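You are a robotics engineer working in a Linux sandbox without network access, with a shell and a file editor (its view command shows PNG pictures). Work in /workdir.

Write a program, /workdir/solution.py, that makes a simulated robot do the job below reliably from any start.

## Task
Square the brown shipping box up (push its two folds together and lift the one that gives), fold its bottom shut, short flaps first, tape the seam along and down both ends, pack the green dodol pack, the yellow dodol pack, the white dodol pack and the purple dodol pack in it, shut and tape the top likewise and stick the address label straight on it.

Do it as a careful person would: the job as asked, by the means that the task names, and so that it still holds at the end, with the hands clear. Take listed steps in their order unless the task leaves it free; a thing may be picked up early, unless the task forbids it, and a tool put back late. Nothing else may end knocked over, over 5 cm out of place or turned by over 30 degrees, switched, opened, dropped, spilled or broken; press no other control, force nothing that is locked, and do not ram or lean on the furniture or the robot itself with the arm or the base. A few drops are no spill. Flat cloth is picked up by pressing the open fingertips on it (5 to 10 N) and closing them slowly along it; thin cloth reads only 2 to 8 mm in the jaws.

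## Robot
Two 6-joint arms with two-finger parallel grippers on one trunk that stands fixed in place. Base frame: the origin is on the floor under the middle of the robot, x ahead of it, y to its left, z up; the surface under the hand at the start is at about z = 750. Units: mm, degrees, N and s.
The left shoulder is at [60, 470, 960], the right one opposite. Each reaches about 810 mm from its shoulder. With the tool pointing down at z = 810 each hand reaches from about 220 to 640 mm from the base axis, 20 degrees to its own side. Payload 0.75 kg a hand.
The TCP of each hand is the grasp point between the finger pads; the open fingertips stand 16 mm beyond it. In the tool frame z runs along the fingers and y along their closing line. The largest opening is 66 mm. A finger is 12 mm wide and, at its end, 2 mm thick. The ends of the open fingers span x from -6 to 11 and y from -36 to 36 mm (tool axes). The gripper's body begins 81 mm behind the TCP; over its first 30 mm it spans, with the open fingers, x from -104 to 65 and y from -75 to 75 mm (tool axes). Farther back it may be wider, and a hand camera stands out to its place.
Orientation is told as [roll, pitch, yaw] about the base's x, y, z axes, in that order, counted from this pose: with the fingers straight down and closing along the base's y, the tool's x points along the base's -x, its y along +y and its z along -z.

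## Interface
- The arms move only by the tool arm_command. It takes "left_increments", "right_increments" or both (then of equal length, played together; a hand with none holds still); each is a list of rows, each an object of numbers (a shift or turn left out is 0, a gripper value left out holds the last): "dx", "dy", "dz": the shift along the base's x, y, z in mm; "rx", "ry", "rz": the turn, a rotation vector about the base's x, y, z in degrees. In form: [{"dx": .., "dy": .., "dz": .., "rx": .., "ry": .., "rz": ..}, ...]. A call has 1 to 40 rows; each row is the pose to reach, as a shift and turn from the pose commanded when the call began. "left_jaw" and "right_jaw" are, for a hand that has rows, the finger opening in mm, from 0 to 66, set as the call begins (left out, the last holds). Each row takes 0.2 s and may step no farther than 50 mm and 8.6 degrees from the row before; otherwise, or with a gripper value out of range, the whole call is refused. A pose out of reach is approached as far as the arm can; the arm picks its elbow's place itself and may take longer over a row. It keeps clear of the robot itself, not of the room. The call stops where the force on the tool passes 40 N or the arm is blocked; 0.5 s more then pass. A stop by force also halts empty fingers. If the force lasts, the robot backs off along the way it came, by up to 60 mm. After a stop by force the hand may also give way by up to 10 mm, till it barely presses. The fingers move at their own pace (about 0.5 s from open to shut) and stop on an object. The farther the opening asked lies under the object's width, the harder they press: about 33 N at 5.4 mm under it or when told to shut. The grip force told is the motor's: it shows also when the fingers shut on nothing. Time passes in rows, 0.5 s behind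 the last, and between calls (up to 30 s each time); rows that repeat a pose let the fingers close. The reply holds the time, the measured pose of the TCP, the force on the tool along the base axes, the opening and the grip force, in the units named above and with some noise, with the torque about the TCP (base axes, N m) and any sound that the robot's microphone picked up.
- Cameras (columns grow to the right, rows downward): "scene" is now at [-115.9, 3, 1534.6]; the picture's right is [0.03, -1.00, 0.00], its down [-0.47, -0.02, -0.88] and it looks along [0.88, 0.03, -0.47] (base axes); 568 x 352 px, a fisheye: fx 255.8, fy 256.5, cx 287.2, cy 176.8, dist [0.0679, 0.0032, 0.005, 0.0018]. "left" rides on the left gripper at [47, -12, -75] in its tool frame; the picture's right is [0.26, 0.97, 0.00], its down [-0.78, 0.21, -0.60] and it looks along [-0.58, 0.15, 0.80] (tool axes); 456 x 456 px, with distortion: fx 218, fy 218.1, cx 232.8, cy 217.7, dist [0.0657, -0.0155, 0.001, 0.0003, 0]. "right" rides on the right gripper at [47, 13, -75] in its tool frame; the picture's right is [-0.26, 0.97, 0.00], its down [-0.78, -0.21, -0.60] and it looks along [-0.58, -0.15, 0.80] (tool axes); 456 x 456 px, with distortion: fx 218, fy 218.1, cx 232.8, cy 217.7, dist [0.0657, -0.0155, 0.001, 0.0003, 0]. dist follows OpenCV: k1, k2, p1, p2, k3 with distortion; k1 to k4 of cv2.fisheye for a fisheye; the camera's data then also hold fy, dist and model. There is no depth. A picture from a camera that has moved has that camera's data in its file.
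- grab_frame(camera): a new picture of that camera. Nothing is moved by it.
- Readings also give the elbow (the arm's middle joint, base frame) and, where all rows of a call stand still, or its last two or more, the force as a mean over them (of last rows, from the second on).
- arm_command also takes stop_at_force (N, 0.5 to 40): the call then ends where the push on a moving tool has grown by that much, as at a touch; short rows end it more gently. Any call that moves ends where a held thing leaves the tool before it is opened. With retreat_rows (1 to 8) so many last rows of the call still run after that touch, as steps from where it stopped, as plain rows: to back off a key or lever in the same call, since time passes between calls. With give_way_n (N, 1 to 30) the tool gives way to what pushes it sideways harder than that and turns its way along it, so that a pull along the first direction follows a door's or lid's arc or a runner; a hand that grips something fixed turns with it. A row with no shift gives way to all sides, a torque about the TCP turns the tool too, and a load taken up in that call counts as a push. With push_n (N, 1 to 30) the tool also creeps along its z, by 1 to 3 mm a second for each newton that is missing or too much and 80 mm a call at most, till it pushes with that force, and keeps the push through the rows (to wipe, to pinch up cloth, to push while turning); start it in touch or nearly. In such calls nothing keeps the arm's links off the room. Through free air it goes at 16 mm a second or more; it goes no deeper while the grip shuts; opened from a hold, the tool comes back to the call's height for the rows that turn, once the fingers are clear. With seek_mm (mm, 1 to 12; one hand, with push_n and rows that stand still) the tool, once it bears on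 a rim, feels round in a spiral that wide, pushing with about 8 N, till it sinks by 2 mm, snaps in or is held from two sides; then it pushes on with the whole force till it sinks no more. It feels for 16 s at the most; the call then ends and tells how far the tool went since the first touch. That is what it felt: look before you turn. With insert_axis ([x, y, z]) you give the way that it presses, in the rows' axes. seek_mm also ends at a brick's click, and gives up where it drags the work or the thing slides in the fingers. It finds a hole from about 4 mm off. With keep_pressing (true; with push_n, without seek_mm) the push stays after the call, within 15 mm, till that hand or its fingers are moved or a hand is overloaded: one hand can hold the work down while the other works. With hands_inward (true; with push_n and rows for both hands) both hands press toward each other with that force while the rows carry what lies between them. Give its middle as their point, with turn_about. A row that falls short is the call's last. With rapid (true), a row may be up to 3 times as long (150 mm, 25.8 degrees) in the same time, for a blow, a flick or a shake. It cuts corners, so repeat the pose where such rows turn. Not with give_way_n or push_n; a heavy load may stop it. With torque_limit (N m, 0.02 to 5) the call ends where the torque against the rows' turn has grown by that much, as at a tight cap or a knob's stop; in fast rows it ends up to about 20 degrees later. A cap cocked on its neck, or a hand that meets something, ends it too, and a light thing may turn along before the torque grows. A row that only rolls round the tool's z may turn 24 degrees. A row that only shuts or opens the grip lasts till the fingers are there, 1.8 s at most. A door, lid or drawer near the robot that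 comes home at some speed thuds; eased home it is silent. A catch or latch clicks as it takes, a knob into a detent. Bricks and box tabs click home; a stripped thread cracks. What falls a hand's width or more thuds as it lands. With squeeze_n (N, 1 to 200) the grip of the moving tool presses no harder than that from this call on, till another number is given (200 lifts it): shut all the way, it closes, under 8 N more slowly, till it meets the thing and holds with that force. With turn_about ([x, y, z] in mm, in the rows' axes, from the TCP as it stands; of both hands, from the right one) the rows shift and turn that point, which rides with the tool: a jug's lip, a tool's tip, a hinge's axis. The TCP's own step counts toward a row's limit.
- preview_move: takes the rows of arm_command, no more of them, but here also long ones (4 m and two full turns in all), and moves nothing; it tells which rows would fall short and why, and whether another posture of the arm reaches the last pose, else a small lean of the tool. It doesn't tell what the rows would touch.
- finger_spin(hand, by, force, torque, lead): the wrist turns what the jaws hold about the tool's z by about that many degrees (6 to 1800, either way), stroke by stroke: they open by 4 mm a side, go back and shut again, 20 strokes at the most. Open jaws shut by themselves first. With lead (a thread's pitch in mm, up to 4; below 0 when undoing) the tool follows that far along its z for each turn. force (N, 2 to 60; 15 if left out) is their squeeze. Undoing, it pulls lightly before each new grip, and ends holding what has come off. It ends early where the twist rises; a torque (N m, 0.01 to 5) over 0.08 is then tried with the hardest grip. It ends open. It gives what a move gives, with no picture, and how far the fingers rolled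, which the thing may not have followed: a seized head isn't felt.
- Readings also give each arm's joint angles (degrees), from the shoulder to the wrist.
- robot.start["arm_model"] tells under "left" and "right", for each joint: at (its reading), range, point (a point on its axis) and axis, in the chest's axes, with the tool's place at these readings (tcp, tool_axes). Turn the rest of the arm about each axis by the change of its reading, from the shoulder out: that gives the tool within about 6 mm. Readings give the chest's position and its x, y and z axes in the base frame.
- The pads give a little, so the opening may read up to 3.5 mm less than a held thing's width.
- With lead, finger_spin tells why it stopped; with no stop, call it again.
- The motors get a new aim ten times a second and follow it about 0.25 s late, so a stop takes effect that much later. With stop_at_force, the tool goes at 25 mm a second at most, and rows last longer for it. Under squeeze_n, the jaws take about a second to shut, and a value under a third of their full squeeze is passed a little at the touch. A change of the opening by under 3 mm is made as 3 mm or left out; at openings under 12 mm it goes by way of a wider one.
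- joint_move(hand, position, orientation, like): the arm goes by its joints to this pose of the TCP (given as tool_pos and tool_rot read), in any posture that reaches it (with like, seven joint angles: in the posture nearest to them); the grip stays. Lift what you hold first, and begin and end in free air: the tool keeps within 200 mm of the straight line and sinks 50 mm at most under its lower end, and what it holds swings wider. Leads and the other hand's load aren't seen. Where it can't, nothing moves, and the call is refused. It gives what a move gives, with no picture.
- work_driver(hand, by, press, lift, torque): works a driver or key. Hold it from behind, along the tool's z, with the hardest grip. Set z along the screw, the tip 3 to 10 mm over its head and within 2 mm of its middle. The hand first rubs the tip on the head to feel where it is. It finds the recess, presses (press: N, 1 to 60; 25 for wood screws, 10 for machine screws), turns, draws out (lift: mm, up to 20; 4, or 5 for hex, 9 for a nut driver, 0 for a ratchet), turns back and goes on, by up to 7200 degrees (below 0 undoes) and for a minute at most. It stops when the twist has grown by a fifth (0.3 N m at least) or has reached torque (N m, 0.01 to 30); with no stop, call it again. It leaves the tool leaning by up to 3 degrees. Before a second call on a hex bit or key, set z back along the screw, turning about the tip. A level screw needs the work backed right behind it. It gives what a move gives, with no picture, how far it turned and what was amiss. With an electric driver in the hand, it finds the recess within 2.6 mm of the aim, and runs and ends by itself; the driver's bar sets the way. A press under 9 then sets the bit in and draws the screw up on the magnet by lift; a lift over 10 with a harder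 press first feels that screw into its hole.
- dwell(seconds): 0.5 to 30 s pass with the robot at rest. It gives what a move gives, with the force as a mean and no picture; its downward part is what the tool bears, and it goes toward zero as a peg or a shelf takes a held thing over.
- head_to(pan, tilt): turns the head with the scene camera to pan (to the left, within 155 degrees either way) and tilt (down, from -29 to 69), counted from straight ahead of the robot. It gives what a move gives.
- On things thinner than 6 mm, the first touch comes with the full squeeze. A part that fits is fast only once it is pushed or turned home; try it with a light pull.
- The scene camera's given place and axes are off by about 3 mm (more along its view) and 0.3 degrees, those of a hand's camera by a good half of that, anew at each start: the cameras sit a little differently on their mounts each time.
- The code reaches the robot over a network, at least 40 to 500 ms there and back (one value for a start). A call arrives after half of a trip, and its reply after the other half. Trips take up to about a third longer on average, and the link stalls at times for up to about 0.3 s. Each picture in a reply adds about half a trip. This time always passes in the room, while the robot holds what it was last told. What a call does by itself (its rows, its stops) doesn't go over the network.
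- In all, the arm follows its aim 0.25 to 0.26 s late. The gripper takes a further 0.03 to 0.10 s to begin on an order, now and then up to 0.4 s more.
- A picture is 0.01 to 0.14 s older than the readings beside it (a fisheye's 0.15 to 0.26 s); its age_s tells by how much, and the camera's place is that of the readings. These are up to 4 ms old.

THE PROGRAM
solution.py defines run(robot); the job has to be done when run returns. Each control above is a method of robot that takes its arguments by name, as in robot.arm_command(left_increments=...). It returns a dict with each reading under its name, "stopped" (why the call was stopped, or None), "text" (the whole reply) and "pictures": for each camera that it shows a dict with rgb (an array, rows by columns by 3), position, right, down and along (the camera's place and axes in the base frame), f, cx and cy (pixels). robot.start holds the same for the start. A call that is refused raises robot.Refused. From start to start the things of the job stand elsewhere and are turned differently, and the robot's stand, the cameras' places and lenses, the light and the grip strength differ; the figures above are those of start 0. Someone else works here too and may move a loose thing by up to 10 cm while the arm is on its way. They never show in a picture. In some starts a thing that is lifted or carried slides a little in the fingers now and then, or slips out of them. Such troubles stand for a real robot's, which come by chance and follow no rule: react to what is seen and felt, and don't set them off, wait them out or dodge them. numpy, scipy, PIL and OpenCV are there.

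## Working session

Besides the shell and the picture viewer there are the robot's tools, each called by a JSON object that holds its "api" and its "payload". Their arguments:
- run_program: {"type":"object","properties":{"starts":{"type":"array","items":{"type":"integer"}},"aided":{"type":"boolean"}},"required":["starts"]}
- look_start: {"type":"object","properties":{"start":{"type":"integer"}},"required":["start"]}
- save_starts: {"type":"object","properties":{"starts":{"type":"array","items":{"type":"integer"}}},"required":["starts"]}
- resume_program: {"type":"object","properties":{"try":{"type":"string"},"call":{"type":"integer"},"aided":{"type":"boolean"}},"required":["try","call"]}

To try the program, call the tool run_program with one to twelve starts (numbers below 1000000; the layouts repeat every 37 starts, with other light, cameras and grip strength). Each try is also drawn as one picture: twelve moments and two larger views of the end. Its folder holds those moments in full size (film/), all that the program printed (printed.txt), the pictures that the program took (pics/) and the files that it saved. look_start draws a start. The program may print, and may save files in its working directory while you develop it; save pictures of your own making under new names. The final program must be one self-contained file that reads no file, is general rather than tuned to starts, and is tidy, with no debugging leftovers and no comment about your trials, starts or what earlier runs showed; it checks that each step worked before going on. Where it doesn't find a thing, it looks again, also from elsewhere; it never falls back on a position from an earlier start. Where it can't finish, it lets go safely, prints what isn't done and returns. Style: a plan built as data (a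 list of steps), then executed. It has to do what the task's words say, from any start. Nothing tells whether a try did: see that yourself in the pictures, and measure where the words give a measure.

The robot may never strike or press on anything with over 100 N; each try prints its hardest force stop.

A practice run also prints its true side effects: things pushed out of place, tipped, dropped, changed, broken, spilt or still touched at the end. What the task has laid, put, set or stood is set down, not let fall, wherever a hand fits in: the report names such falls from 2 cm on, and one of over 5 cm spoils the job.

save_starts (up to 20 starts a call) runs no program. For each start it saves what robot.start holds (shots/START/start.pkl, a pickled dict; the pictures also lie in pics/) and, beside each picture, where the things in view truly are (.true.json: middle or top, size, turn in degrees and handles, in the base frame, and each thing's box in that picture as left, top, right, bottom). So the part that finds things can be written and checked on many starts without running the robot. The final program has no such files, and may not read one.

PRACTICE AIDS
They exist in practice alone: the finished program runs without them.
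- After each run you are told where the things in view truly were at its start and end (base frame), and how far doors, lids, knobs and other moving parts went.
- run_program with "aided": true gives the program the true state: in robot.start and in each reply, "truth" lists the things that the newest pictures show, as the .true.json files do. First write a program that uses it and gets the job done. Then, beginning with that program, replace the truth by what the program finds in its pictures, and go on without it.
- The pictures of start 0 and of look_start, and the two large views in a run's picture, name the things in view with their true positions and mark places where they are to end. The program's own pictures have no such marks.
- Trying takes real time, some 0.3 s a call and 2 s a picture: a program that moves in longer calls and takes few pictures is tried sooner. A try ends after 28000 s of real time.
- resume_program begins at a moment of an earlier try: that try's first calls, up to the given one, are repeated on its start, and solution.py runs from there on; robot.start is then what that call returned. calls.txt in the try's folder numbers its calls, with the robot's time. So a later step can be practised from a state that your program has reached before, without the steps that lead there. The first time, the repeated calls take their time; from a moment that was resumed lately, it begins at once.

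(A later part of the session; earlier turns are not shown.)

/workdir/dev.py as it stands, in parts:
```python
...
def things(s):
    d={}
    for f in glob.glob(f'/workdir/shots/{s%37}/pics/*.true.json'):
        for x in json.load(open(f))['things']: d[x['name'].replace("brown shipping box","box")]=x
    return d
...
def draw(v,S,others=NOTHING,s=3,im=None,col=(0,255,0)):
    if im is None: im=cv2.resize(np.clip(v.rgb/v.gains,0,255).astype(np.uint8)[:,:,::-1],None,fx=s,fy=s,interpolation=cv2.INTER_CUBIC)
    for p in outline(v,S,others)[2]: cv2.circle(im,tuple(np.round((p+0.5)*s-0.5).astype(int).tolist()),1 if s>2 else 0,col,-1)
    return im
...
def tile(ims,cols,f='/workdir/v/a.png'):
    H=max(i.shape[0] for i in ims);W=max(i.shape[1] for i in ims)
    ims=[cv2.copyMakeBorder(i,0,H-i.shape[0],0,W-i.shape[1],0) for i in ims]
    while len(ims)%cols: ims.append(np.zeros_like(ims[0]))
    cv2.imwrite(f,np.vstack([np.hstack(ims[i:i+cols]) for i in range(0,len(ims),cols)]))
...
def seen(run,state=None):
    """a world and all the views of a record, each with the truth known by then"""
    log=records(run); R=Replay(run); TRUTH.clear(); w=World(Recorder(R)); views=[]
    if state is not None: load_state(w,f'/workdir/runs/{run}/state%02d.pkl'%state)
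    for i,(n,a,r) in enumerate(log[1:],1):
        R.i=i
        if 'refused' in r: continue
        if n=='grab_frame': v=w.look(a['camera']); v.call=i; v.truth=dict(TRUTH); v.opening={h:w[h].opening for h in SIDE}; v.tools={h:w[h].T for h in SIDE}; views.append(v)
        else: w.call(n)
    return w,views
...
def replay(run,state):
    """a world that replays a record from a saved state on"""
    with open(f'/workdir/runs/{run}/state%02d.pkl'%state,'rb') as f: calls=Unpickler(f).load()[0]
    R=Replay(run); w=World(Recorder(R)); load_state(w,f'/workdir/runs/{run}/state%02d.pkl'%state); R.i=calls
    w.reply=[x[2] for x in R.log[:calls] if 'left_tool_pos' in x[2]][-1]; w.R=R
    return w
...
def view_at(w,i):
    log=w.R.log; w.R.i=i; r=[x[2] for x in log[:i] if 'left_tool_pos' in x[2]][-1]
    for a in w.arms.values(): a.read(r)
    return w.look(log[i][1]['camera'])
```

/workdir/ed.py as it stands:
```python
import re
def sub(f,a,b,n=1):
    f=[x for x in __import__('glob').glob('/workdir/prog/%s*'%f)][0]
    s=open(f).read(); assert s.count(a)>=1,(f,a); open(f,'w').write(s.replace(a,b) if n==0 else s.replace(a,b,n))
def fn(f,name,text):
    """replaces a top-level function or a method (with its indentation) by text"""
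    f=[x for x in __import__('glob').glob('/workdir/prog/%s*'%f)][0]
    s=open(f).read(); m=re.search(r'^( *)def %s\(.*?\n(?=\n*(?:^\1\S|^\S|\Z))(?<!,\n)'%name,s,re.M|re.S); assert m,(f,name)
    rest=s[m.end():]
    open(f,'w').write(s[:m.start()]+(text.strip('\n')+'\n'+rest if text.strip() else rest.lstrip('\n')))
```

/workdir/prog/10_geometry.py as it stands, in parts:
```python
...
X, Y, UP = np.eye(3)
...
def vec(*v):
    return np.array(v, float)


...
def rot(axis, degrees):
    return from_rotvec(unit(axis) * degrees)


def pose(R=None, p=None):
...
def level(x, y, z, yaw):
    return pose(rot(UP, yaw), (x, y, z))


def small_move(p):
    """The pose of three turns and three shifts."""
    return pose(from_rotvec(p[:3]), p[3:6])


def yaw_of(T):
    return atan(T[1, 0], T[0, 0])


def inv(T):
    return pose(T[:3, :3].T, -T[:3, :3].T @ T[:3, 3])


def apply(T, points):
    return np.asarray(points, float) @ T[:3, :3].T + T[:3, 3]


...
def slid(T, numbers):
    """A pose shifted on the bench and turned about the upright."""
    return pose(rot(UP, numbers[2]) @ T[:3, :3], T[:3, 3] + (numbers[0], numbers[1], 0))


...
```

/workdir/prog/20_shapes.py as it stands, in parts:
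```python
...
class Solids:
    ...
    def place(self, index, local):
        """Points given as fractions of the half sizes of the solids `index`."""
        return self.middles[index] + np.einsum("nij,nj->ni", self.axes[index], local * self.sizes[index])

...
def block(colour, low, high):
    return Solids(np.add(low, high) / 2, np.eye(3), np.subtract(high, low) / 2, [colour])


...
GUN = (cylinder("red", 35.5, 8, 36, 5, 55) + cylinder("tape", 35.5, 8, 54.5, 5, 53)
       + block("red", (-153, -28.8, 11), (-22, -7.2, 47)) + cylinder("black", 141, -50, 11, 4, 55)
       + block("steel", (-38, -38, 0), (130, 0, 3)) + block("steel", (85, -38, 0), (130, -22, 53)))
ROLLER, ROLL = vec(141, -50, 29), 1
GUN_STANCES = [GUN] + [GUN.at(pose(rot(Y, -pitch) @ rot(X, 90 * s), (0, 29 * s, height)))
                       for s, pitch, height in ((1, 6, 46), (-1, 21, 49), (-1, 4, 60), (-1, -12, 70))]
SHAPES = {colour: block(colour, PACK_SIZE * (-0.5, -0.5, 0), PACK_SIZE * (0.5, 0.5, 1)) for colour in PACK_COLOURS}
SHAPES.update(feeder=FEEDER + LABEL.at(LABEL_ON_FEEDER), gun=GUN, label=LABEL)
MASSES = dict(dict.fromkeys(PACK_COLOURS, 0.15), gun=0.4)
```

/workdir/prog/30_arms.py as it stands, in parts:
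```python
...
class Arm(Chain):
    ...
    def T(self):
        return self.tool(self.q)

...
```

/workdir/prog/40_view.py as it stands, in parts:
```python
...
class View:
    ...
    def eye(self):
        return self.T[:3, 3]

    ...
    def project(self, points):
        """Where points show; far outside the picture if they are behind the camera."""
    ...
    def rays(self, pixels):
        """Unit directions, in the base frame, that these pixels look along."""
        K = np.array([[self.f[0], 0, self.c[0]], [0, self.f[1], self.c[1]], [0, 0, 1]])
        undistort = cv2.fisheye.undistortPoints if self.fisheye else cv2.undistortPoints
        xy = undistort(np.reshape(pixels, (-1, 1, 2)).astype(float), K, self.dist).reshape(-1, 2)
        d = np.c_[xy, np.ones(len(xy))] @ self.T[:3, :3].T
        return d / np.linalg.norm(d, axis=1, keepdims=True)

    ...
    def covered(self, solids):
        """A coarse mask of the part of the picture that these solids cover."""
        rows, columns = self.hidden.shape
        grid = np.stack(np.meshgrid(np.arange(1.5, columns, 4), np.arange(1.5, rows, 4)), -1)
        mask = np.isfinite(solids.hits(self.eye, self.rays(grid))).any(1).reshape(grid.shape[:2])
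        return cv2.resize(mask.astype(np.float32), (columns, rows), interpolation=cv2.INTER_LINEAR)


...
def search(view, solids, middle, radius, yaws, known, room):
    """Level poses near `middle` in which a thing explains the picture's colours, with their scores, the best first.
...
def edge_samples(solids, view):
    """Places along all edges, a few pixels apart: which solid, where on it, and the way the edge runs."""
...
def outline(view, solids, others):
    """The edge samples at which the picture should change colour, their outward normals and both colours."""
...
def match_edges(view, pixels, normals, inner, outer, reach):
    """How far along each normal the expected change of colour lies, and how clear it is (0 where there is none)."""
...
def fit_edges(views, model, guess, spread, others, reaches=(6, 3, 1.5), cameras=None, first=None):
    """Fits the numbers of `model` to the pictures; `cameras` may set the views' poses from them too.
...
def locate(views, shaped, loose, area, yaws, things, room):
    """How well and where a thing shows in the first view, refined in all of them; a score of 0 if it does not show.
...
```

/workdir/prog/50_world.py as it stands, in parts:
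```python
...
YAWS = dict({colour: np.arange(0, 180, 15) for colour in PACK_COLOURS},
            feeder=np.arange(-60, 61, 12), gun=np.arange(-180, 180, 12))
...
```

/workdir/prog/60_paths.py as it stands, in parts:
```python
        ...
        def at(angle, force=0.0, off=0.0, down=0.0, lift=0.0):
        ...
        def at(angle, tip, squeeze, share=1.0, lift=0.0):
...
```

```bash
cd /workdir && cat prog/30_arms.py
```

```text
# ---------------------------------------------------------------- moving soft arms accurately

SAG = vec(1.0, 0.19, 0.10, 0.7, 0.4, 1.5)
FRICTION = vec(0.19, 0.62, 0.25, 0.24, 0.33, 0.30)
FRICTION_PER_LOAD = vec(0, 0.07, 0.11, 0, 0, 0)
ROW_KEYS = ("dx", "dy", "dz", "rx", "ry", "rz")
REST, WORKING = vec(-10, -15, 85, 0, 95, 0), vec(35, 20, 85, 0, 75, 35)
NO_LOAD = (0.0, np.zeros(3))
WIDE_OPEN = 66.0


class Arm(Chain):
    """One arm: its calibration, what it holds, what it was last told and the joint angles it truly has."""

    def __init__(self, hand, reply):
        super().__init__(hand)
        self.nominal, self.offsets, self.mount = Chain(hand), np.zeros(6), np.eye(4)
        self.push, self.heading, self.bias = np.zeros(3), np.zeros(6), np.zeros((2, 6))
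        self.read(reply)
        self.hold(None)
        self.told, self.aim_q = self.read_T, self.q

    def read(self, reply):
        R = Rotation.from_euler("xyz", reply[self.hand + "_tool_rot"], degrees=True).as_matrix()
        self.read_T = pose(R @ TOOL_DOWN, reply[self.hand + "_tool_pos"])
        self.read_q = self.solve_reading(self.read_T, np.delete(np.array(reply[self.hand + "_joint angles"], float), 2))
        self.opening = reply[self.hand + "_gripper_width"]
        self.pinches = self.opening > 0.5 and reply[self.hand + "_finger_force"] > 4

    def solve_reading(self, T, joints):
        q = self.nominal.nearest(T, joints)
        return q if q is not None and np.abs(q - joints).max() < 1.5 else joints

    def adjust(self, offsets, shift, mount):
        """Sets the calibration. The readings are about right in the middle of the work space, but for `shift`."""
        self.aim_q = self.aim_q + offsets - self.offsets
        self.offsets, self.mount = offsets, mount
        drift = self.nominal.tool(WORKING + offsets)[:3, 3] - self.nominal.tool(WORKING)[:3, 3]
        self.shoulder = self.nominal.shoulder - drift + shift

    @property
    def q(self):
        return self.read_q + self.offsets

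    @property
    def T(self):
        return self.tool(self.q)

    @property
    def aim(self):
        return self.tool(self.aim_q)

    def solids(self, q=None):
        T, elbow, wrist = self.forward(self.q if q is None else q)
        return hand_solids(self.opening).at(T) + link(elbow, wrist, 32) + link(self.shoulder, elbow, 36)

    def points(self):
        """Points of the hand and of what it holds, in the tool's frame."""
        return np.r_[hand_points(self.opening), self.held.points() if self.held else np.zeros((0, 3))]

    def hold(self, name, in_hand=None):
        """Notes what the hand holds, if anything, and its pose in the tool's frame."""
        self.holds, self.in_hand, self.width = name, in_hand, self.opening
        self.held, self.load, self.tip = None, NO_LOAD, TIP
        if name:
            self.held = SHAPES[name].at(in_hand)
            self.load = (MASSES.get(name, 0.0), self.held.middles[0])

    @property
    def has_hold(self):
        return abs(self.opening - self.width) < 5

    def best_path(self, paths, points, obstacles, needed):
        """The path that keeps best clear of obstacles, limits and a straight wrist, and its first posture; or None."""
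        found = []
        for rank, path in enumerate(paths):
            for course in self.courses(whole(path)):
                ease = min(15, *map(joint_margin, course)) + min(20, *(abs(q[4]) for q in course))
                found.append((ease - rank - np.abs(course[0] - self.aim_q).sum() / 50, path, course))
        best = (-math.inf, None)
        for ease, path, course in sorted(found, key=lambda option: -option[0]):
            if ease + 20 > best[0]:
                room = self.clearance(course, points, obstacles, needed)
                if room >= needed and ease + min(room, 20) > best[0]:
                    best = (ease + min(room, 20), (path, course[0]))
        return best[1]

    def order(self, q, push):
        """The pose to tell the robot so that the joints come to rest at q, sag and friction allowed for."""
        self.heading = np.clip(self.heading + 2.5 * (q - self.aim_q), -1, 1)
        self.aim_q, self.push = q, push
        torques = self.torques(q, self.load, push, self.tip)
        told = q - self.offsets - SAG * torques + self.heading * (FRICTION + FRICTION_PER_LOAD * np.abs(torques))
        told += (self.bias[0] * (1 - self.heading) + self.bias[1] * (1 + self.heading)) / 2
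        return self.nominal.tool(np.clip(told, JOINT_LOW - (0, 0, 3, 0, 0, 0) + 0.5, JOINT_HIGH - 0.5))

    def ways_out(self, q, obstacles, margin):
        """Straight moves from a posture into free air that come no nearer to anything; the shortest first."""
        T, points = self.tool(q), self.points()
        nearest = self.clearance([q], points, obstacles)
        found = [[]] if nearest >= margin else []
        home = unit((self.shoulder - T[:3, 3]) * (1, 1, 0))
        for back, up, homeward in ((0, 50, 0), (50, 0, 0), (0, 0, 60), (40, 60, 0), (0, 120, 0), (110, 0, 0),
                                   (0, 100, 70), (0, 200, 0), (0, 180, 140)):
            course = self.follow(along([T, shifted(backed(T, back), UP * up + home * homeward)], 15), q)
            if (course and self.clearance(course[-1:], points, obstacles) >= margin
                    and self.clearance(course, points, obstacles) >= min(nearest, margin) - 2):
                found.append(course)
        return found

    def free_course(self, goal, obstacles, margin):
        """Joint angles that lead to a posture clear of the obstacles, or None."""
        start, points, rng = self.aim_q, self.points(), np.random.default_rng(0)
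        outs, ins = self.ways_out(start, obstacles, margin), self.ways_out(goal, obstacles, margin)
        pairs = sorted(itertools.product(range(len(outs)), range(len(ins))), key=sum)
        tries = [(i, j, None) for i, j in pairs[:12]] + [(i, j, REST) for i, j in pairs[:6]]
        tries += [(i, j, None) for i, j in pairs[12:]]
        tries += [(*pairs[rng.integers(len(pairs))], (start + goal) / 2 + rng.normal((-10, -15, 0, 0, 0, 0), 25))
                  for _ in range(150 if pairs else 0)]
        for i, j, via in tries:
            if via is not None and joint_margin(via) < 3:
                continue
            stops = [([start] + outs[i])[-1]] + ([] if via is None else [via]) + [([goal] + ins[j])[-1]]
            middle = [q for a, b in zip(stops, stops[1:]) for q in joint_line(a, b)]
            if self.clearance(middle[1::2] + middle[::2], points, obstacles, margin - 1) >= margin - 1:
                return outs[i] + middle + ([goal] + ins[j])[-2::-1]
        return None


def joint_line(a, b):
    """Closely spaced joint angles from one posture to another."""
    turn = np.abs(b - a)
    steps = max(turn @ vec(11, 10, 8, 3.5, 3.5, 1.5) / 45, turn[3:].sum() / 9, 1)
    return list(np.linspace(a, b, math.ceil(steps) + 1)[1:])


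class Body:
    """Both arms, moved in true coordinates."""

    def __init__(self, robot):
        self.robot, self.reply = robot, robot.start
        self.arms = {hand: Arm(hand, robot.start) for hand in SIDE}
        self.sounds = []

    def __getitem__(self, hand):
        return self.arms[hand]

    def call(self, name, **arguments):
        try:
            self.reply = getattr(self.robot, name)(**arguments)
        except self.robot.Refused as refusal:
            raise Failed(f"the robot refused a move: {refusal}") from None
        for arm in self.arms.values():
            arm.read(self.reply)
        self.sounds += re.findall(r"\w+", " ".join(re.findall(r"heard:(.*)", self.reply["text"])))
        return self.reply["stopped"]

    def wait(self, seconds):
        for left in np.arange(seconds, 0, -30.0):
            self.call("dwell", seconds=min(left, 30))

    def send(self, told, jaws=None, **options):
        """Plays told poses. After a stop the arms take their place as their aim, and the move counts as failed."""
        rows = spaced({h: self[h].told for h in told}, told, 48, 8.3)
        for k in range(0, len(next(iter(rows.values()))), 40):
            arguments = dict(options, **{h + "_jaw": float(opening) for h, opening in (jaws or {}).items()})
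            for hand, places in rows.items():
                A, poses = self[hand].told, [T for T, _ in places[k:k + 40]]
                arguments[hand + "_increments"] = [
                    dict(zip(ROW_KEYS, map(float, np.r_[B[:3, 3] - A[:3, 3], rotvec(B[:3, :3] @ A[:3, :3].T)])))
                    for B in poses]
                self[hand].told = poses[-1]
            stopped = self.call("arm_command", **arguments)
            short = re.findall(r"the arm would meet [^;]*|out of reach", self.reply["text"])
            if stopped or short:
                for hand in rows:
                    self.swing(hand, self[hand].q)
                raise Failed(f"a move was stopped: {stopped or short[-1]}")

    def go(self, paths, jaws=None, step=36.0, turn=7.0, hold=0, **options):
        """Moves one or both hands along straight lines through the given places."""
        rows = spaced({h: (self[h].aim, self[h].push) for h in paths}, paths, step, turn)
        rows = {h: places + places[-1:] * hold for h, places in rows.items()}
        solved = {h: self[h].follow([T for T, _ in places], self[h].aim_q, 1) for h, places in rows.items()}
        for hand, course in solved.items():
            if course is None:
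                raise Failed(f"the {hand} hand cannot follow a path to {rows[hand][-1][0][:3, 3].round()}")
        self.send({h: [self[h].order(q, push) for q, (_, push) in zip(solved[h], rows[h])] for h in rows},
                  jaws, **options)

    def play(self, paths, *legs, **options):
        """Moves one or both hands along these legs of their paths."""
        self.go({hand: [place for leg in legs for place in path[leg]] for hand, path in paths.items()}, **options)

    def listening(self, paths, leg, first=0):
        """Moves along a leg place by place, and at each one yields the sounds heard on the way there."""
        for places in zip(*(path[leg][first:] for path in paths.values())):
            before = len(self.sounds)
            self.go({hand: [place] for hand, place in zip(paths, places)}, step=4, turn=3)
            yield self.sounds[before:]

    def arrived(self, tolerance):
        """Whether both hands, in touch with something, got where they were sent."""
        return all(gap(arm.T, arm.aim)[0] < tolerance for arm in self.arms.values())

    def grip(self, hand, opening, squeeze=200):
        self.send({hand: [self[hand].told] * 2}, {hand: opening}, squeeze_n=squeeze)
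        return self[hand].opening

    def swing(self, hand, q):
        """Goes by the joints; this also makes the told pose known exactly."""
        arm = self[hand]
        arm.aim_q = arm.q
        arm.told = arm.order(q, np.zeros(3))
        angles = Rotation.from_matrix(arm.told[:3, :3] @ TOOL_DOWN).as_euler("xyz", degrees=True)
        return self.call("joint_move", hand=hand, position=arm.told[:3, 3].tolist(), orientation=angles.tolist(),
                         like=np.insert(q, 2, 0).tolist())

    def travel(self, hand, goal, obstacles):
        """Takes a hand through free air to a posture."""
        arm, other = self[hand], self[OTHER[hand]]
        obstacles = obstacles + other.solids().grown(8) + (other.held.at(other.T) if other.held else NOTHING)
        for margin in (25, 12):
            course = arm.free_course(goal, obstacles, margin)
            if course:
                break
        else:
            raise Failed(f"no free way for the {hand} hand to {arm.tool(goal)[:3, 3].round()}")
        # Rows cannot lead through a straight wrist, so that part goes by the joints, a few steps at a time.
        straight = [min(abs(a[4]), abs(b[4])) < 9 or a[4] * b[4] < 0 for a, b in zip([arm.aim_q] + course, course)]
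        for by_joints, part in itertools.groupby(zip(straight, course), key=lambda pair: pair[0]):
            part = [q for _, q in part]
            if not by_joints:
                self.send({hand: [arm.order(q, np.zeros(3)) for q in part]})
            elif any(self.swing(hand, q) for q in part[::-4][::-1]):
                self.swing(hand, arm.q)
                raise Failed(f"the {hand} hand was stopped on its way")
        self.settle(hand)

    def settle(self, *hands):
        """After a move in free air: learns from what error remains, for the moves to come."""
        for hand in hands:
            arm = self[hand]
            for _ in range(2):
                if gap(arm.T, arm.aim)[0] > 6:
                    self.wait(0.8)
            if gap(arm.T, arm.aim)[0] > 14 or np.abs(arm.aim_q - arm.q).max() > 25:
                self.swing(hand, arm.q)
                raise Failed(f"the {hand} hand did not get to its place")
            arm.bias += 0.5 * np.clip(arm.aim_q - arm.q, -0.5, 0.5) * [arm.heading < -0.8, arm.heading > 0.8]
```

```bash
cd /workdir && grep -n "JOINT_LOW" prog/10_geometry.py prog/20_shapes.py | head -3; sed -n 1,200p dev.py | grep -n "^def " ; sed -n '/^def world_at/,/^def /p;/^def view_at/,/^def /p;/^def replay/,/^def /p' dev.py; sed -n '/^def blend/,/^def /p;/^def lean/,/^def /p;/^def tool_axes/,/^def /p;/^def touching/,/^def /p' prog/10_geometry.py; sed -n 30,130p prog/95_debug.py
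```

```text
prog/10_geometry.py:168:JOINT_LOW = vec(-175, -104, 22, -175, -105, -175)
prog/10_geometry.py:180:    return float(min((q - JOINT_LOW).min(), (JOINT_HIGH - q).min()))
4:def things(s):
9:def load_png(f):
12:def flat_from_truth(t):
21:def layout(s):
30:def rest_view(s): return load_png(sorted(glob.glob(f'/workdir/runs/058_start{s}/pics/*scene.png'))[-1])
32:def ids(v,S):
39:def draw(v,S,others=NOTHING,s=3,im=None,col=(0,255,0)):
45:def tile(ims,cols,f='/workdir/v/a.png'):
50:def pack_solids(c): return SHAPES.get(c,SHAPES['white'])
52:def records(run):
59:def decoded(r): return dict(r,pictures={c:dict(p,rgb=cv2.imdecode(p['rgb'],1)) for c,p in r.get('pictures',{}).items()})
71:def seen(run,state=None):
81:def why(hand,paths,k=None):
85:def hands_gap(TL,TR,ol=66,orr=66): return min(hand_solids(ol).at(TL).distance(apply(TR,hand_points(orr))).min(),hand_solids(orr).at(TR).distance(apply(TL,hand_points(ol))).min())
86:def top(w,*clouds,s=0.6):
95:def trace(run,a,b=None,hands='lr'):
104:def pics(run,*calls,cols=3,s=1.0,f='/workdir/v/a.png'):
111:def world_at(run,state,call,log=None):
116:def replay(run,state):
122:def jac(c,q):
128:def view_at(w,i):
def world_at(run,state,call,log=None):
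    log=log or records(run); w=World(Recorder(Replay(run))); load_state(w,f'/workdir/runs/{run}/state%02d.pkl'%state)
    r=[x[2] for x in log[:call+1] if 'left_tool_pos' in x[2]][-1]
    for a in w.arms.values(): a.read(r)
    return w
def replay(run,state):
def replay(run,state):
    """a world that replays a record from a saved state on"""
    with open(f'/workdir/runs/{run}/state%02d.pkl'%state,'rb') as f: calls=Unpickler(f).load()[0]
    R=Replay(run); w=World(Recorder(R)); load_state(w,f'/workdir/runs/{run}/state%02d.pkl'%state); R.i=calls
    w.reply=[x[2] for x in R.log[:calls] if 'left_tool_pos' in x[2]][-1]; w.R=R
    return w
def jac(c,q):
def view_at(w,i):
    log=w.R.log; w.R.i=i; r=[x[2] for x in log[:i] if 'left_tool_pos' in x[2]][-1]
    for a in w.arms.values(): a.read(r)
    return w.look(log[i][1]['camera'])
def blend(A, B, t):
    R = from_rotvec(t * rotvec(B[:3, :3] @ A[:3, :3].T)) @ A[:3, :3]
    return pose(R, A[:3, 3] + t * (B[:3, 3] - A[:3, 3]))


def gap(A, B):
def lean(bearing, tilt):
    """The direction that leans from straight down toward a bearing."""
    return vec(cos(bearing) * sin(tilt), sin(bearing) * sin(tilt), -cos(tilt))


def tool_axes(along, closing):
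def tool_axes(along, closing):
    """Axes of a tool whose fingers point `along` and close as nearly as can be along `closing`."""
    z = unit(along)
    y = unit(closing - z * np.dot(closing, z))
    return np.column_stack([cross(y, z), y, z])


def touching(R, point, part):
def touching(R, point, part):
    """The tool pose with axes R that has its point `part` on `point`."""
    return pose(R, point - R @ np.asarray(part, float))


def pushing(place):
            self.note(name, arguments, reply)
            return reply
        return call


def true_place(name):
    x = TRUTH.get({"gun": "red tape gun", "feeder": "address label"}.get(name, name + " dodol pack"))
    if x is None: return None
    if name == "feeder": return level(*x["centre"][:2], 825, x["yaw"] + 90) @ inv(LABEL_ON_FEEDER)
    return level(*x["centre"][:2], x["foot_top_z"][0], x["yaw"])


def true_box():
    """pose of the box's own frame (z toward its top), its square angle and flaps, from the newest truth"""
    parts = {k: x for k, x in TRUTH.items() if k == "box" or k.startswith("box ") and "now" in x}
    if not parts: return None
    newest = max(x["call"] for x in parts.values())
    square = 2
    walls = [(x["call"], 180 - x["now"] if "back" in k else x["now"]) for k, x in parts.items() if "wall" in k]
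    if walls: square = max(walls)[1]
    flaps = np.zeros((2, 4)); M = box_solids(square, OPEN, OPEN).middles; P, Q = [], []
    for w, n in enumerate(("front", "right", "back", "left")):
        x = parts.get("box %s wall" % n if w else "box")
        if x and x["call"] == newest: P.append(M[w]); Q.append(x["centre"])
        for e, s in ((0, -1), (1, 1)):
            x = parts.get("box %s %s flap" % (n, ("bottom", "top")[e]))
            if x: flaps[e, w] = x["now"]
            if x and x["call"] == newest: P.append(M[w] + UP * s * HALF_HEIGHT[w]); Q.append(x["pivot"])
    P, Q = np.array(P), np.array(Q, float)
    if len(P) < 3 or np.linalg.svd(P - P.mean(0))[1][1] < 20: return None
    R = Rotation.align_vectors(Q - Q.mean(0), P - P.mean(0))[0].as_matrix()
    return pose(R, Q.mean(0) - R @ P.mean(0)), square, flaps


def place_error(A, B, period=360):
    return "-" if B is None else "%.1f %.1f %.1f" % (*(A[:2, 3] - B[:2, 3]), wrap(yaw_of(A) - yaw_of(B), period))


def box_report(world):
    t = true_box(); B = world.box
    if B is None: return ""
    s = "box %s %.0f %.0f %.0f sq %.0f %s" % (B.stance[0], *B.place[:2, 3], yaw_of(B.place), B.square, B.flaps.round().astype(int))
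    if t is None: return s
    T, square, flaps = t; D = inv(B.middle) @ T; own = T[:3, :3].T @ B.middle[:3, :3]
    end = int(own[2, 2] > 0); N = np.array([-Y, -X, Y, X]); order = [int(np.argmax(N @ own @ n)) for n in N]
    e = inv(B.place)[:3, :3] @ (B.middle[:3, 3] - T[:3, 3])
    return s + " TRUE sq %.0f %s err %.1f %.1f %.1f yaw %.1f tilt %.0f" % (square, flaps[end][order].round().astype(int), *e, wrap(yaw_of(B.middle) - yaw_of(T), 180), acos(abs(D[2, 2]))) + (" low %s" % flaps[1 - end].round().astype(int) if np.abs(flaps[1 - end] - 90 * (B.stance == "upright")).max() > 4 else "")


def save_state(world, index):
    if OFFLINE: return
    state = {k: v for k, v in vars(world).items() if k not in ("robot", "reply")}
    with open("state%02d.pkl" % index, "wb") as f: Pickler(f).dump((len(RECORD), state, dict(TRUTH)))


class Pickler(pickle.Pickler):
    def persistent_id(self, x):
        if isinstance(x, type) and x.__name__ in ("Arm", "Chain", "Box", "Solids", "View", "Layout"): return x.__name__


class Unpickler(pickle.Unpickler):
    def persistent_load(self, name): return globals()[name]


def load_state(world, path):
    with open(path, "rb") as f: calls, state, truth = Unpickler(f).load()
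    vars(world).update(state); world.shapes["gun"] = next(g for g in GUN_STANCES if np.allclose(g.middles, world.shapes["gun"].middles)); TRUTH.update({k: dict(x, call=-1) for k, x in truth.items()})
    return calls




def true_gun(world):
    from scipy.optimize import least_squares
    x, arm = TRUTH["red tape gun"], world["right"]
    make = lambda p: arm.T @ small_move(p) @ arm.in_hand
    def res(p):
        G = make(p)
        return np.r_[G[:3, 3] - x["centre"], apply(G, (-93.6, -18, 0)) - x["handles"][0], acos(G[2, 2]) - x["tilt"], p[:3] * (0.3, 0, 0.3), p[3:] * 0.02]
    return make(least_squares(res, np.zeros(6)).x)


def tell_roller(world):
    R = world["right"]; t = true_box(); lid = world.box.lid
    if t: lid = level(*t[0][:2, 3], lid[2, 3], yaw_of(lid) + wrap(yaw_of(t[0]) - yaw_of(lid), 180))
    G = inv(lid) @ true_gun(world); K = inv(world.box.lid) @ R.T @ R.in_hand
    print("k%.0f,%.0f" % tuple(apply(K, ROLLER)[[0, 2]]), "T%.0f,%.0f" % tuple(apply(G, (141, -48, 0))[[0, 2]]), said(world), end="|"); world.sounds.clear()


def said(world):
    return "".join({"rip": "r", "snap": "S"}.get(s, " " + s + " ") for s in world.sounds)
```

```bash
cd /workdir && cat > ud.py <<'E'
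from dev import *
w=replay('109_start58',86)
log=w.R.log
idx=[i for i,x in enumerate(log) if x[0]=='grab_frame' and i>748]
print([(i,log[i][1]['camera']) for i in idx])
vs=[view_at(w,i) for i in idx if i>=756]
UD=GUN.at(pose(rot(X,180),(0,0,55)))
for v in vs[:6]:
    for name,S in (('ud',UD),):
        r=locate([v],lambda _:S,np.zeros(0),(vec(380,-396,750),130.),YAWS['gun'],w.things('gun'),w.room)
        print(v.camera,name,round(r[0],2),None if r[1] is None else (r[1][:2,3],round(yaw_of(r[1]))), [(round(s,2),T[:2,3].round(),round(yaw_of(T))) for s,T in search(v,S,vec(380,-396,750),130.,YAWS['gun'],v.covered(w.things('gun')),w.room)[:2]])
v=[v for v in vs if v.camera=='right'][0]
P=level(380,-396,750,107)
# plate corners on z=55
im=np.clip(v.rgb,0,255).astype(np.uint8)
pix=np.array([(152,86),(312,81),(314,88),(232,143),(160,134)],float)
pix=np.array([(143,72),(310,72),(311,84),(232,136),(150,124)],float)
for v in [v for v in vs if v.camera=='right'][:2]:
  d=v.rays(pix); p=v.eye+d*((805-v.eye[2])/d[:,2])[:,None]; print(apply(inv(P),p).round())
tile([draw(v,UD.at(P),s=2) for v in vs if v.camera=='right'][:2],2)
E
python3 ud.py
```

```text
[(749, 'scene'), (750, 'left'), (751, 'right'), (756, 'scene'), (757, 'scene'), (759, 'right'), (760, 'scene'), (761, 'left'), (762, 'right'), (766, 'scene'), (767, 'scene'), (769, 'right'), (770, 'scene'), (771, 'left'), (772, 'right')]
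scene ud 2.18 (array([ 412.9, -370.6]), 112) [(np.float32(0.7), array([ 416., -376.]), 108), (np.float32(-0.1), array([ 253., -386.]), -156)]
scene ud 2.19 (array([ 408. , -374.9]), 111) [(np.float32(0.71), array([ 410., -376.]), 108), (np.float32(-0.11), array([ 253., -416.]), -180)]
right ud 0.0 None [(np.float32(0.63), array([ 400., -376.]), 108)]
scene ud 2.18 (array([ 398.5, -381.5]), 110) [(np.float32(0.74), array([ 400., -386.]), 108)]
left ud 0.0 None [(np.float32(0.0), array([ 253., -421.]), -180), (np.float32(0.0), array([ 334., -279.]), -180)]
right ud 0.0 None [(np.float32(0.66), array([ 400., -381.]), 108)]
[[-38.  25.  55.]
 [144.  50.  55.]
 [150.  39.  55.]
 [ 69. -32.  55.]
 [-38. -32.  55.]]
[[-37.  25.  55.]
 [145.  51.  55.]
 [150.  40.  55.]
 [ 69. -31.  55.]
 [-38. -31.  55.]]
```

View /workdir/v/a.png

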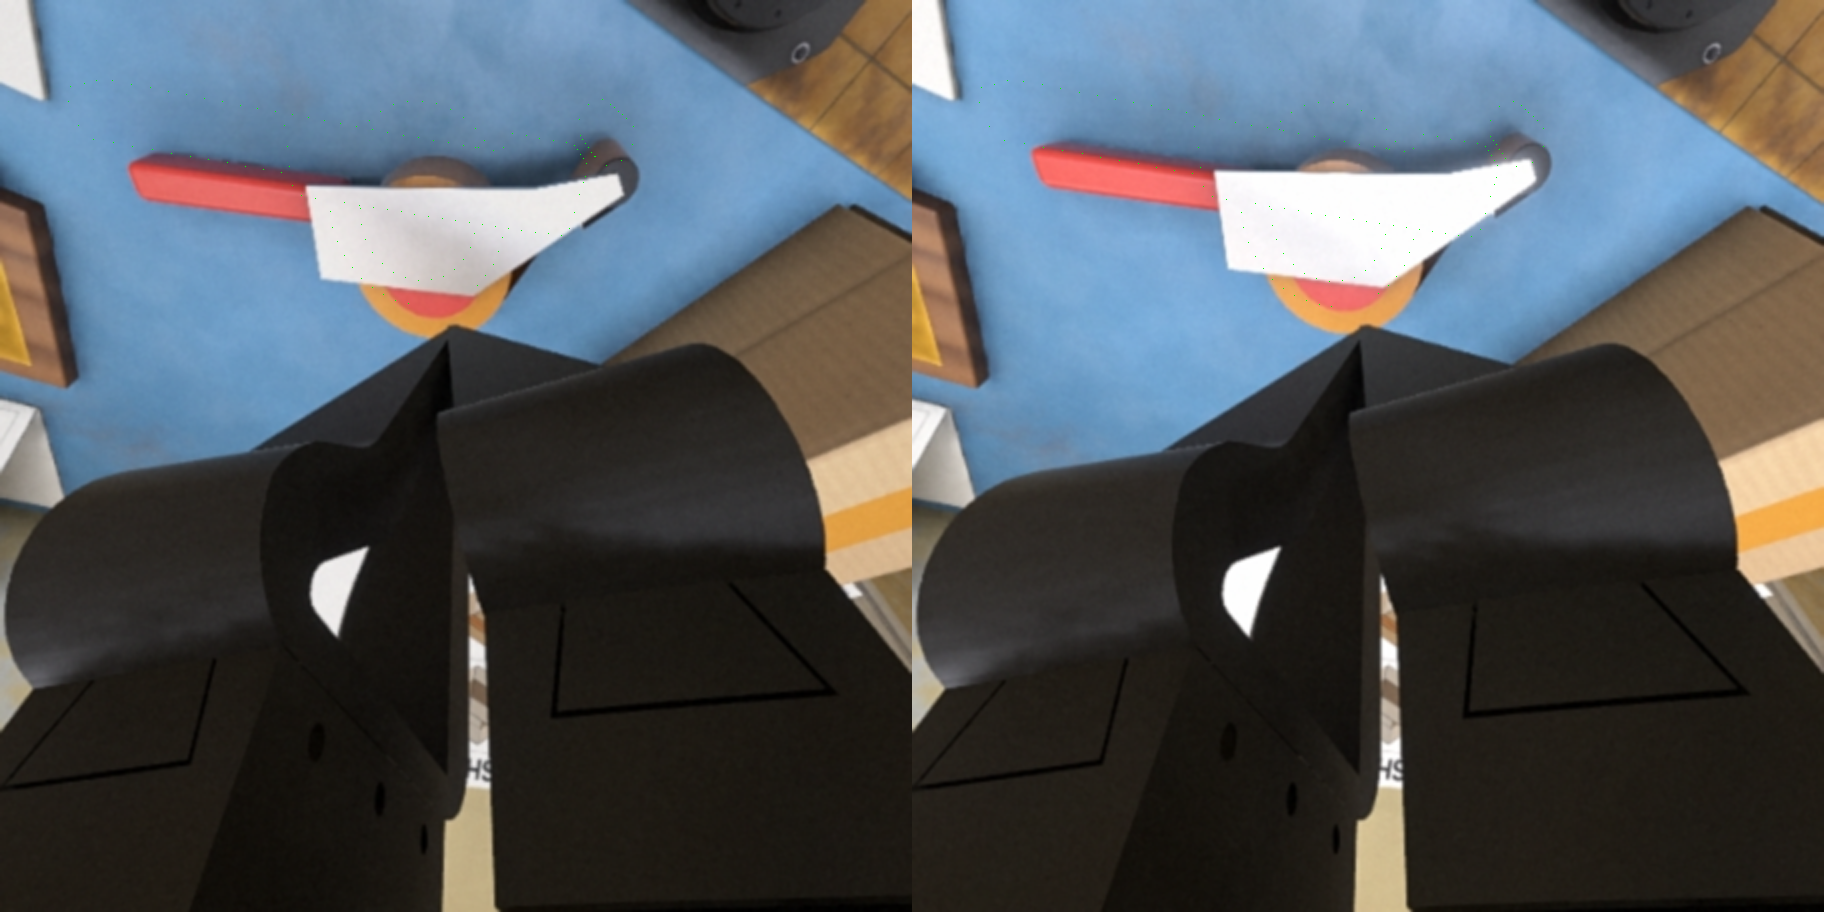

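```bash
cd /workdir && python3 - <<'E'
from ed import *
sub('20','''       + block("steel", (-38, -38, 0), (130, 0, 3)) + block("steel", (85, -38, 0), (130, -22, 53)))
ROLLER, ROLL = vec(141, -50, 29), 1
GUN_STANCES = [GUN] + [GUN.at(pose(rot(Y, -pitch) @ rot(X, 90 * s), (0, 29 * s, height)))
                       for s, pitch, height in ((1, 6, 46), (-1, 21, 49), (-1, 4, 60), (-1, -12, 70))]
''','''       + block("steel", (-38, -38, 0), (130, 0, 3)) + block("steel", (85, -38, 0), (130, -22, 53)))
ROLLER, ROLL = vec(141, -50, 29), 1
GUN_UPSIDE_DOWN = (GUN + block("steel", (-38, 0, 0), (90, 25, 3))).at(pose(rot(X, 180), 57 * UP))
GUN_STANCES = [GUN, GUN_UPSIDE_DOWN] + [GUN.at(pose(rot(Y, -pitch) @ rot(X, 90 * s), (0, 29 * s, height)))
                                        for s, pitch, height in ((1, 6, 46), (-1, 21, 49), (-1, 4, 60), (-1, -12, 70))]
''')
E
cat > ud.py <<'E'
from dev import *
w=replay('109_start58',86)
log=w.R.log
idx=[i for i,x in enumerate(log) if x[0]=='grab_frame' and i>748]
vs=[view_at(w,i) for i in idx if i>=756 and log[i][1]['camera']!='left']
ims=[]
for v in vs:
    rs=[locate([v],lambda _:S,np.zeros(0),(vec(380,-396,750),130.),YAWS['gun'],w.things('gun'),w.room) for S in GUN_STANCES]
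    r=rs[1]
    print(v.camera,[round(float(r[0]),2) for r in rs],None if r[1] is None else (r[1][:2,3].round(),round(yaw_of(r[1]))))
    if v.camera=='right':
        P=r[1] if r[1] is not None else search(v,GUN_UPSIDE_DOWN,vec(380,-396,750),130.,YAWS['gun'],v.covered(w.things('gun')),w.room)[0][1]
        im=cv2.resize(np.clip(v.rgb,0,255).astype(np.uint8),None,fx=2,fy=2)
        S=GUN_UPSIDE_DOWN.at(P); i,l,_=edge_samples(S,v)
        for p in v.project(S.place(i,l)): cv2.circle(im,tuple(int(2*c+0.5) for c in p),1,(0,200,0),-1)
        ims.append(im[50:400,100:750])
from PIL import Image
Image.fromarray(np.vstack([np.hstack(ims[:2]),np.hstack(ims[2:4])])).save('v/a.png')
E
python3 ud.py
```

```text
scene [0.0, 2.36, 0.0, 0.0, 0.0, 0.0] (array([ 412., -370.]), 112)
scene [0.0, 2.35, 0.0, 0.0, 0.0, 0.0] (array([ 406., -374.]), 111)
right [0.0, 0.0, 0.0, 0.0, 0.0, 0.0] None
scene [0.0, 2.34, 0.0, 0.0, 0.0, 0.0] (array([ 397., -381.]), 110)
right [0.0, 0.0, 0.0, 0.0, 0.0, 0.0] None
scene [0.0, 2.35, 0.0, 0.0, 0.0, 0.0] (array([ 395., -383.]), 109)
scene [0.0, 2.34, 0.0, 0.0, 0.0, 0.0] (array([ 391., -386.]), 109)
right [0.0, 0.0, 0.0, 0.0, 0.0, 0.0] None
scene [0.0, 2.32, 0.0, 0.0, 0.0, 0.0] (array([ 383., -393.]), 107)
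right [0.0, 0.0, 0.0, 0.0, 0.0, 0.0] None
```

View /workdir/v/a.png

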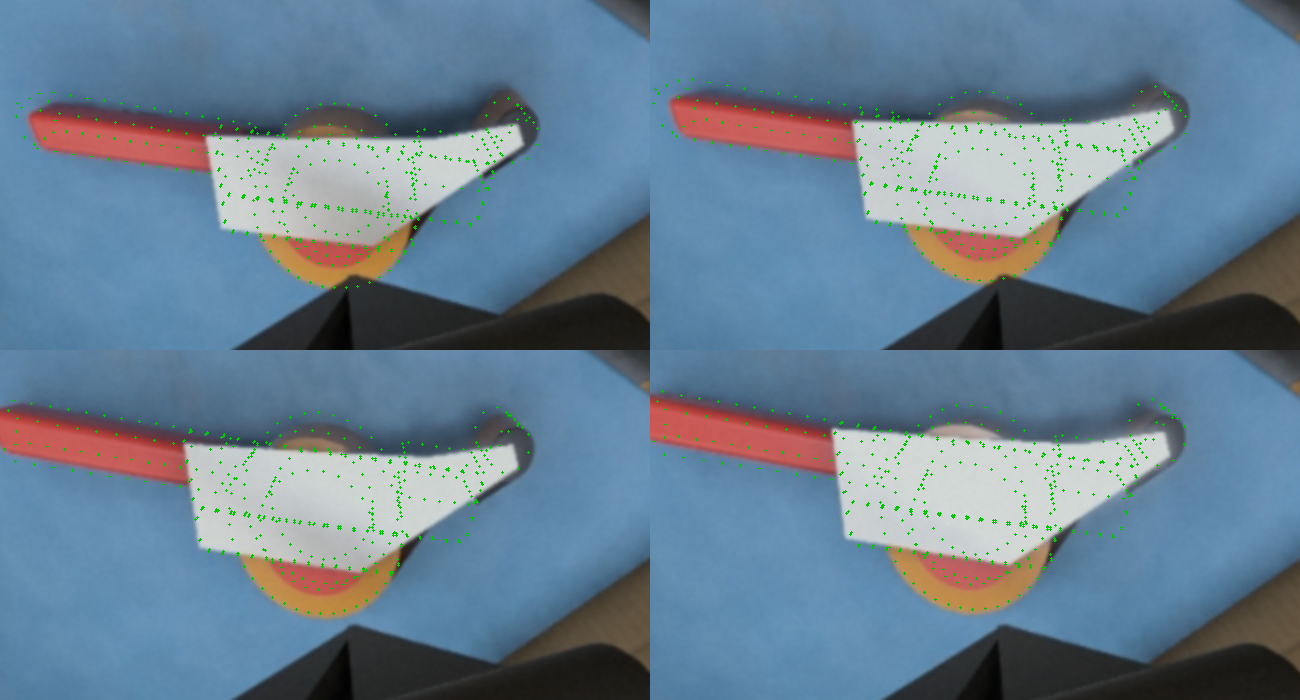

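```bash
cd /workdir && cat > ud2.py <<'E'
from dev import *
w=replay('109_start58',86)
log=w.R.log
for a,b in ((760,762),(770,772)):
    vs=[view_at(w,a),view_at(w,b)]
    P=locate(vs[:1],lambda _:GUN_UPSIDE_DOWN,np.zeros(0),(vec(380,-396,750),130.),YAWS['gun'],w.things('gun'),w.room)[1]
    n,c=fit_edges(vs,lambda p:GUN_UPSIDE_DOWN.at(P@small_move(p)),np.zeros(6),(5,5,5,10,10,10),w.things('gun')+w.room,(9,6,4,2))
    print(n.round(1),c)
    for reach in ((9,4,2),):
        n,c=fit_edges(vs[1:],lambda p:GUN_UPSIDE_DOWN.at(slid(P,p)),np.zeros(3),(10,10,10),w.things('gun')+w.room,reach); print(n.round(1),c)
    v=vs[1]; S=GUN_UPSIDE_DOWN.at(slid(P,n)); i,l,pix,nor,inn,out=outline(v,S,w.things('gun')+w.room)
    sh,cl=match_edges(v,pix,nor,inn,out,4)
    for k in set(zip(i,inn,out)):
        m=(i==k[0])&(inn==k[1])&(out==k[2]); print(k[0],str(k[1]),str(k[2]),m.sum(),(cl[m]>0.08).sum(),sh[m][cl[m]>0.08].round(1))
E
python3 ud2.py
```

```text
[-8.4 -3.7  0.1  2.9 -3.5 -1.3] [[78 74]
 [54 35]]
[-3.5 -1.8 -1.1] [[64 19]]
6 steel tape 4 0 []
2 red bench 26 14 [-3.7 -3.6 -3.6 -3.9 -0.  -0.3  0.1  0.  -0.   0.  -0.1 -0.  -0.  -0.1]
4 steel bench 13 0 []
6 steel red 6 0 []
4 steel tape 8 0 []
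1 tape bench 15 6 [ 1.7  1.3  0.8  0.4  0.  -3.7]
5 steel bench 11 0 []
4 steel red 3 0 []
0 red tape 4 4 [2.1 2.7 2.2 1.7]
3 black bench 19 12 [ 0.2 -0.2  2.6  1.5  0.1 -0.9 -1.   2.8  2.4  1.4  0.7 -0.2]
6 steel bench 7 0 []
[-7.8 -4.   0.4  3.7 -2.8 -0.4] [[87 82]
 [68 39]]
[-1.3  0.7 -2.2] [[71 24]]
6 steel tape 4 0 []
2 red bench 26 14 [-4.1 -3.5 -4.2 -3.5  0.7  0.5  0.4  0.2 -0.4 -0.6 -0.8 -0.9 -1.1 -1.4]
4 steel bench 13 0 []
6 steel red 6 0 []
4 steel tape 8 0 []
1 tape bench 18 12 [-0.3 -0.3  0.3  0.2  0.1 -0.4 -0.5 -0.6 -3.6 -1.6 -3.1 -0.9]
5 steel bench 12 0 []
4 steel red 3 0 []
1 tape steel 2 0 []
0 red tape 7 7 [0.2 0.2 0.5 0.6 0.2 0.4 0.5]
3 black bench 19 5 [-3.2 -4.   1.8  1.4  3. ]
6 steel bench 7 0 []
```

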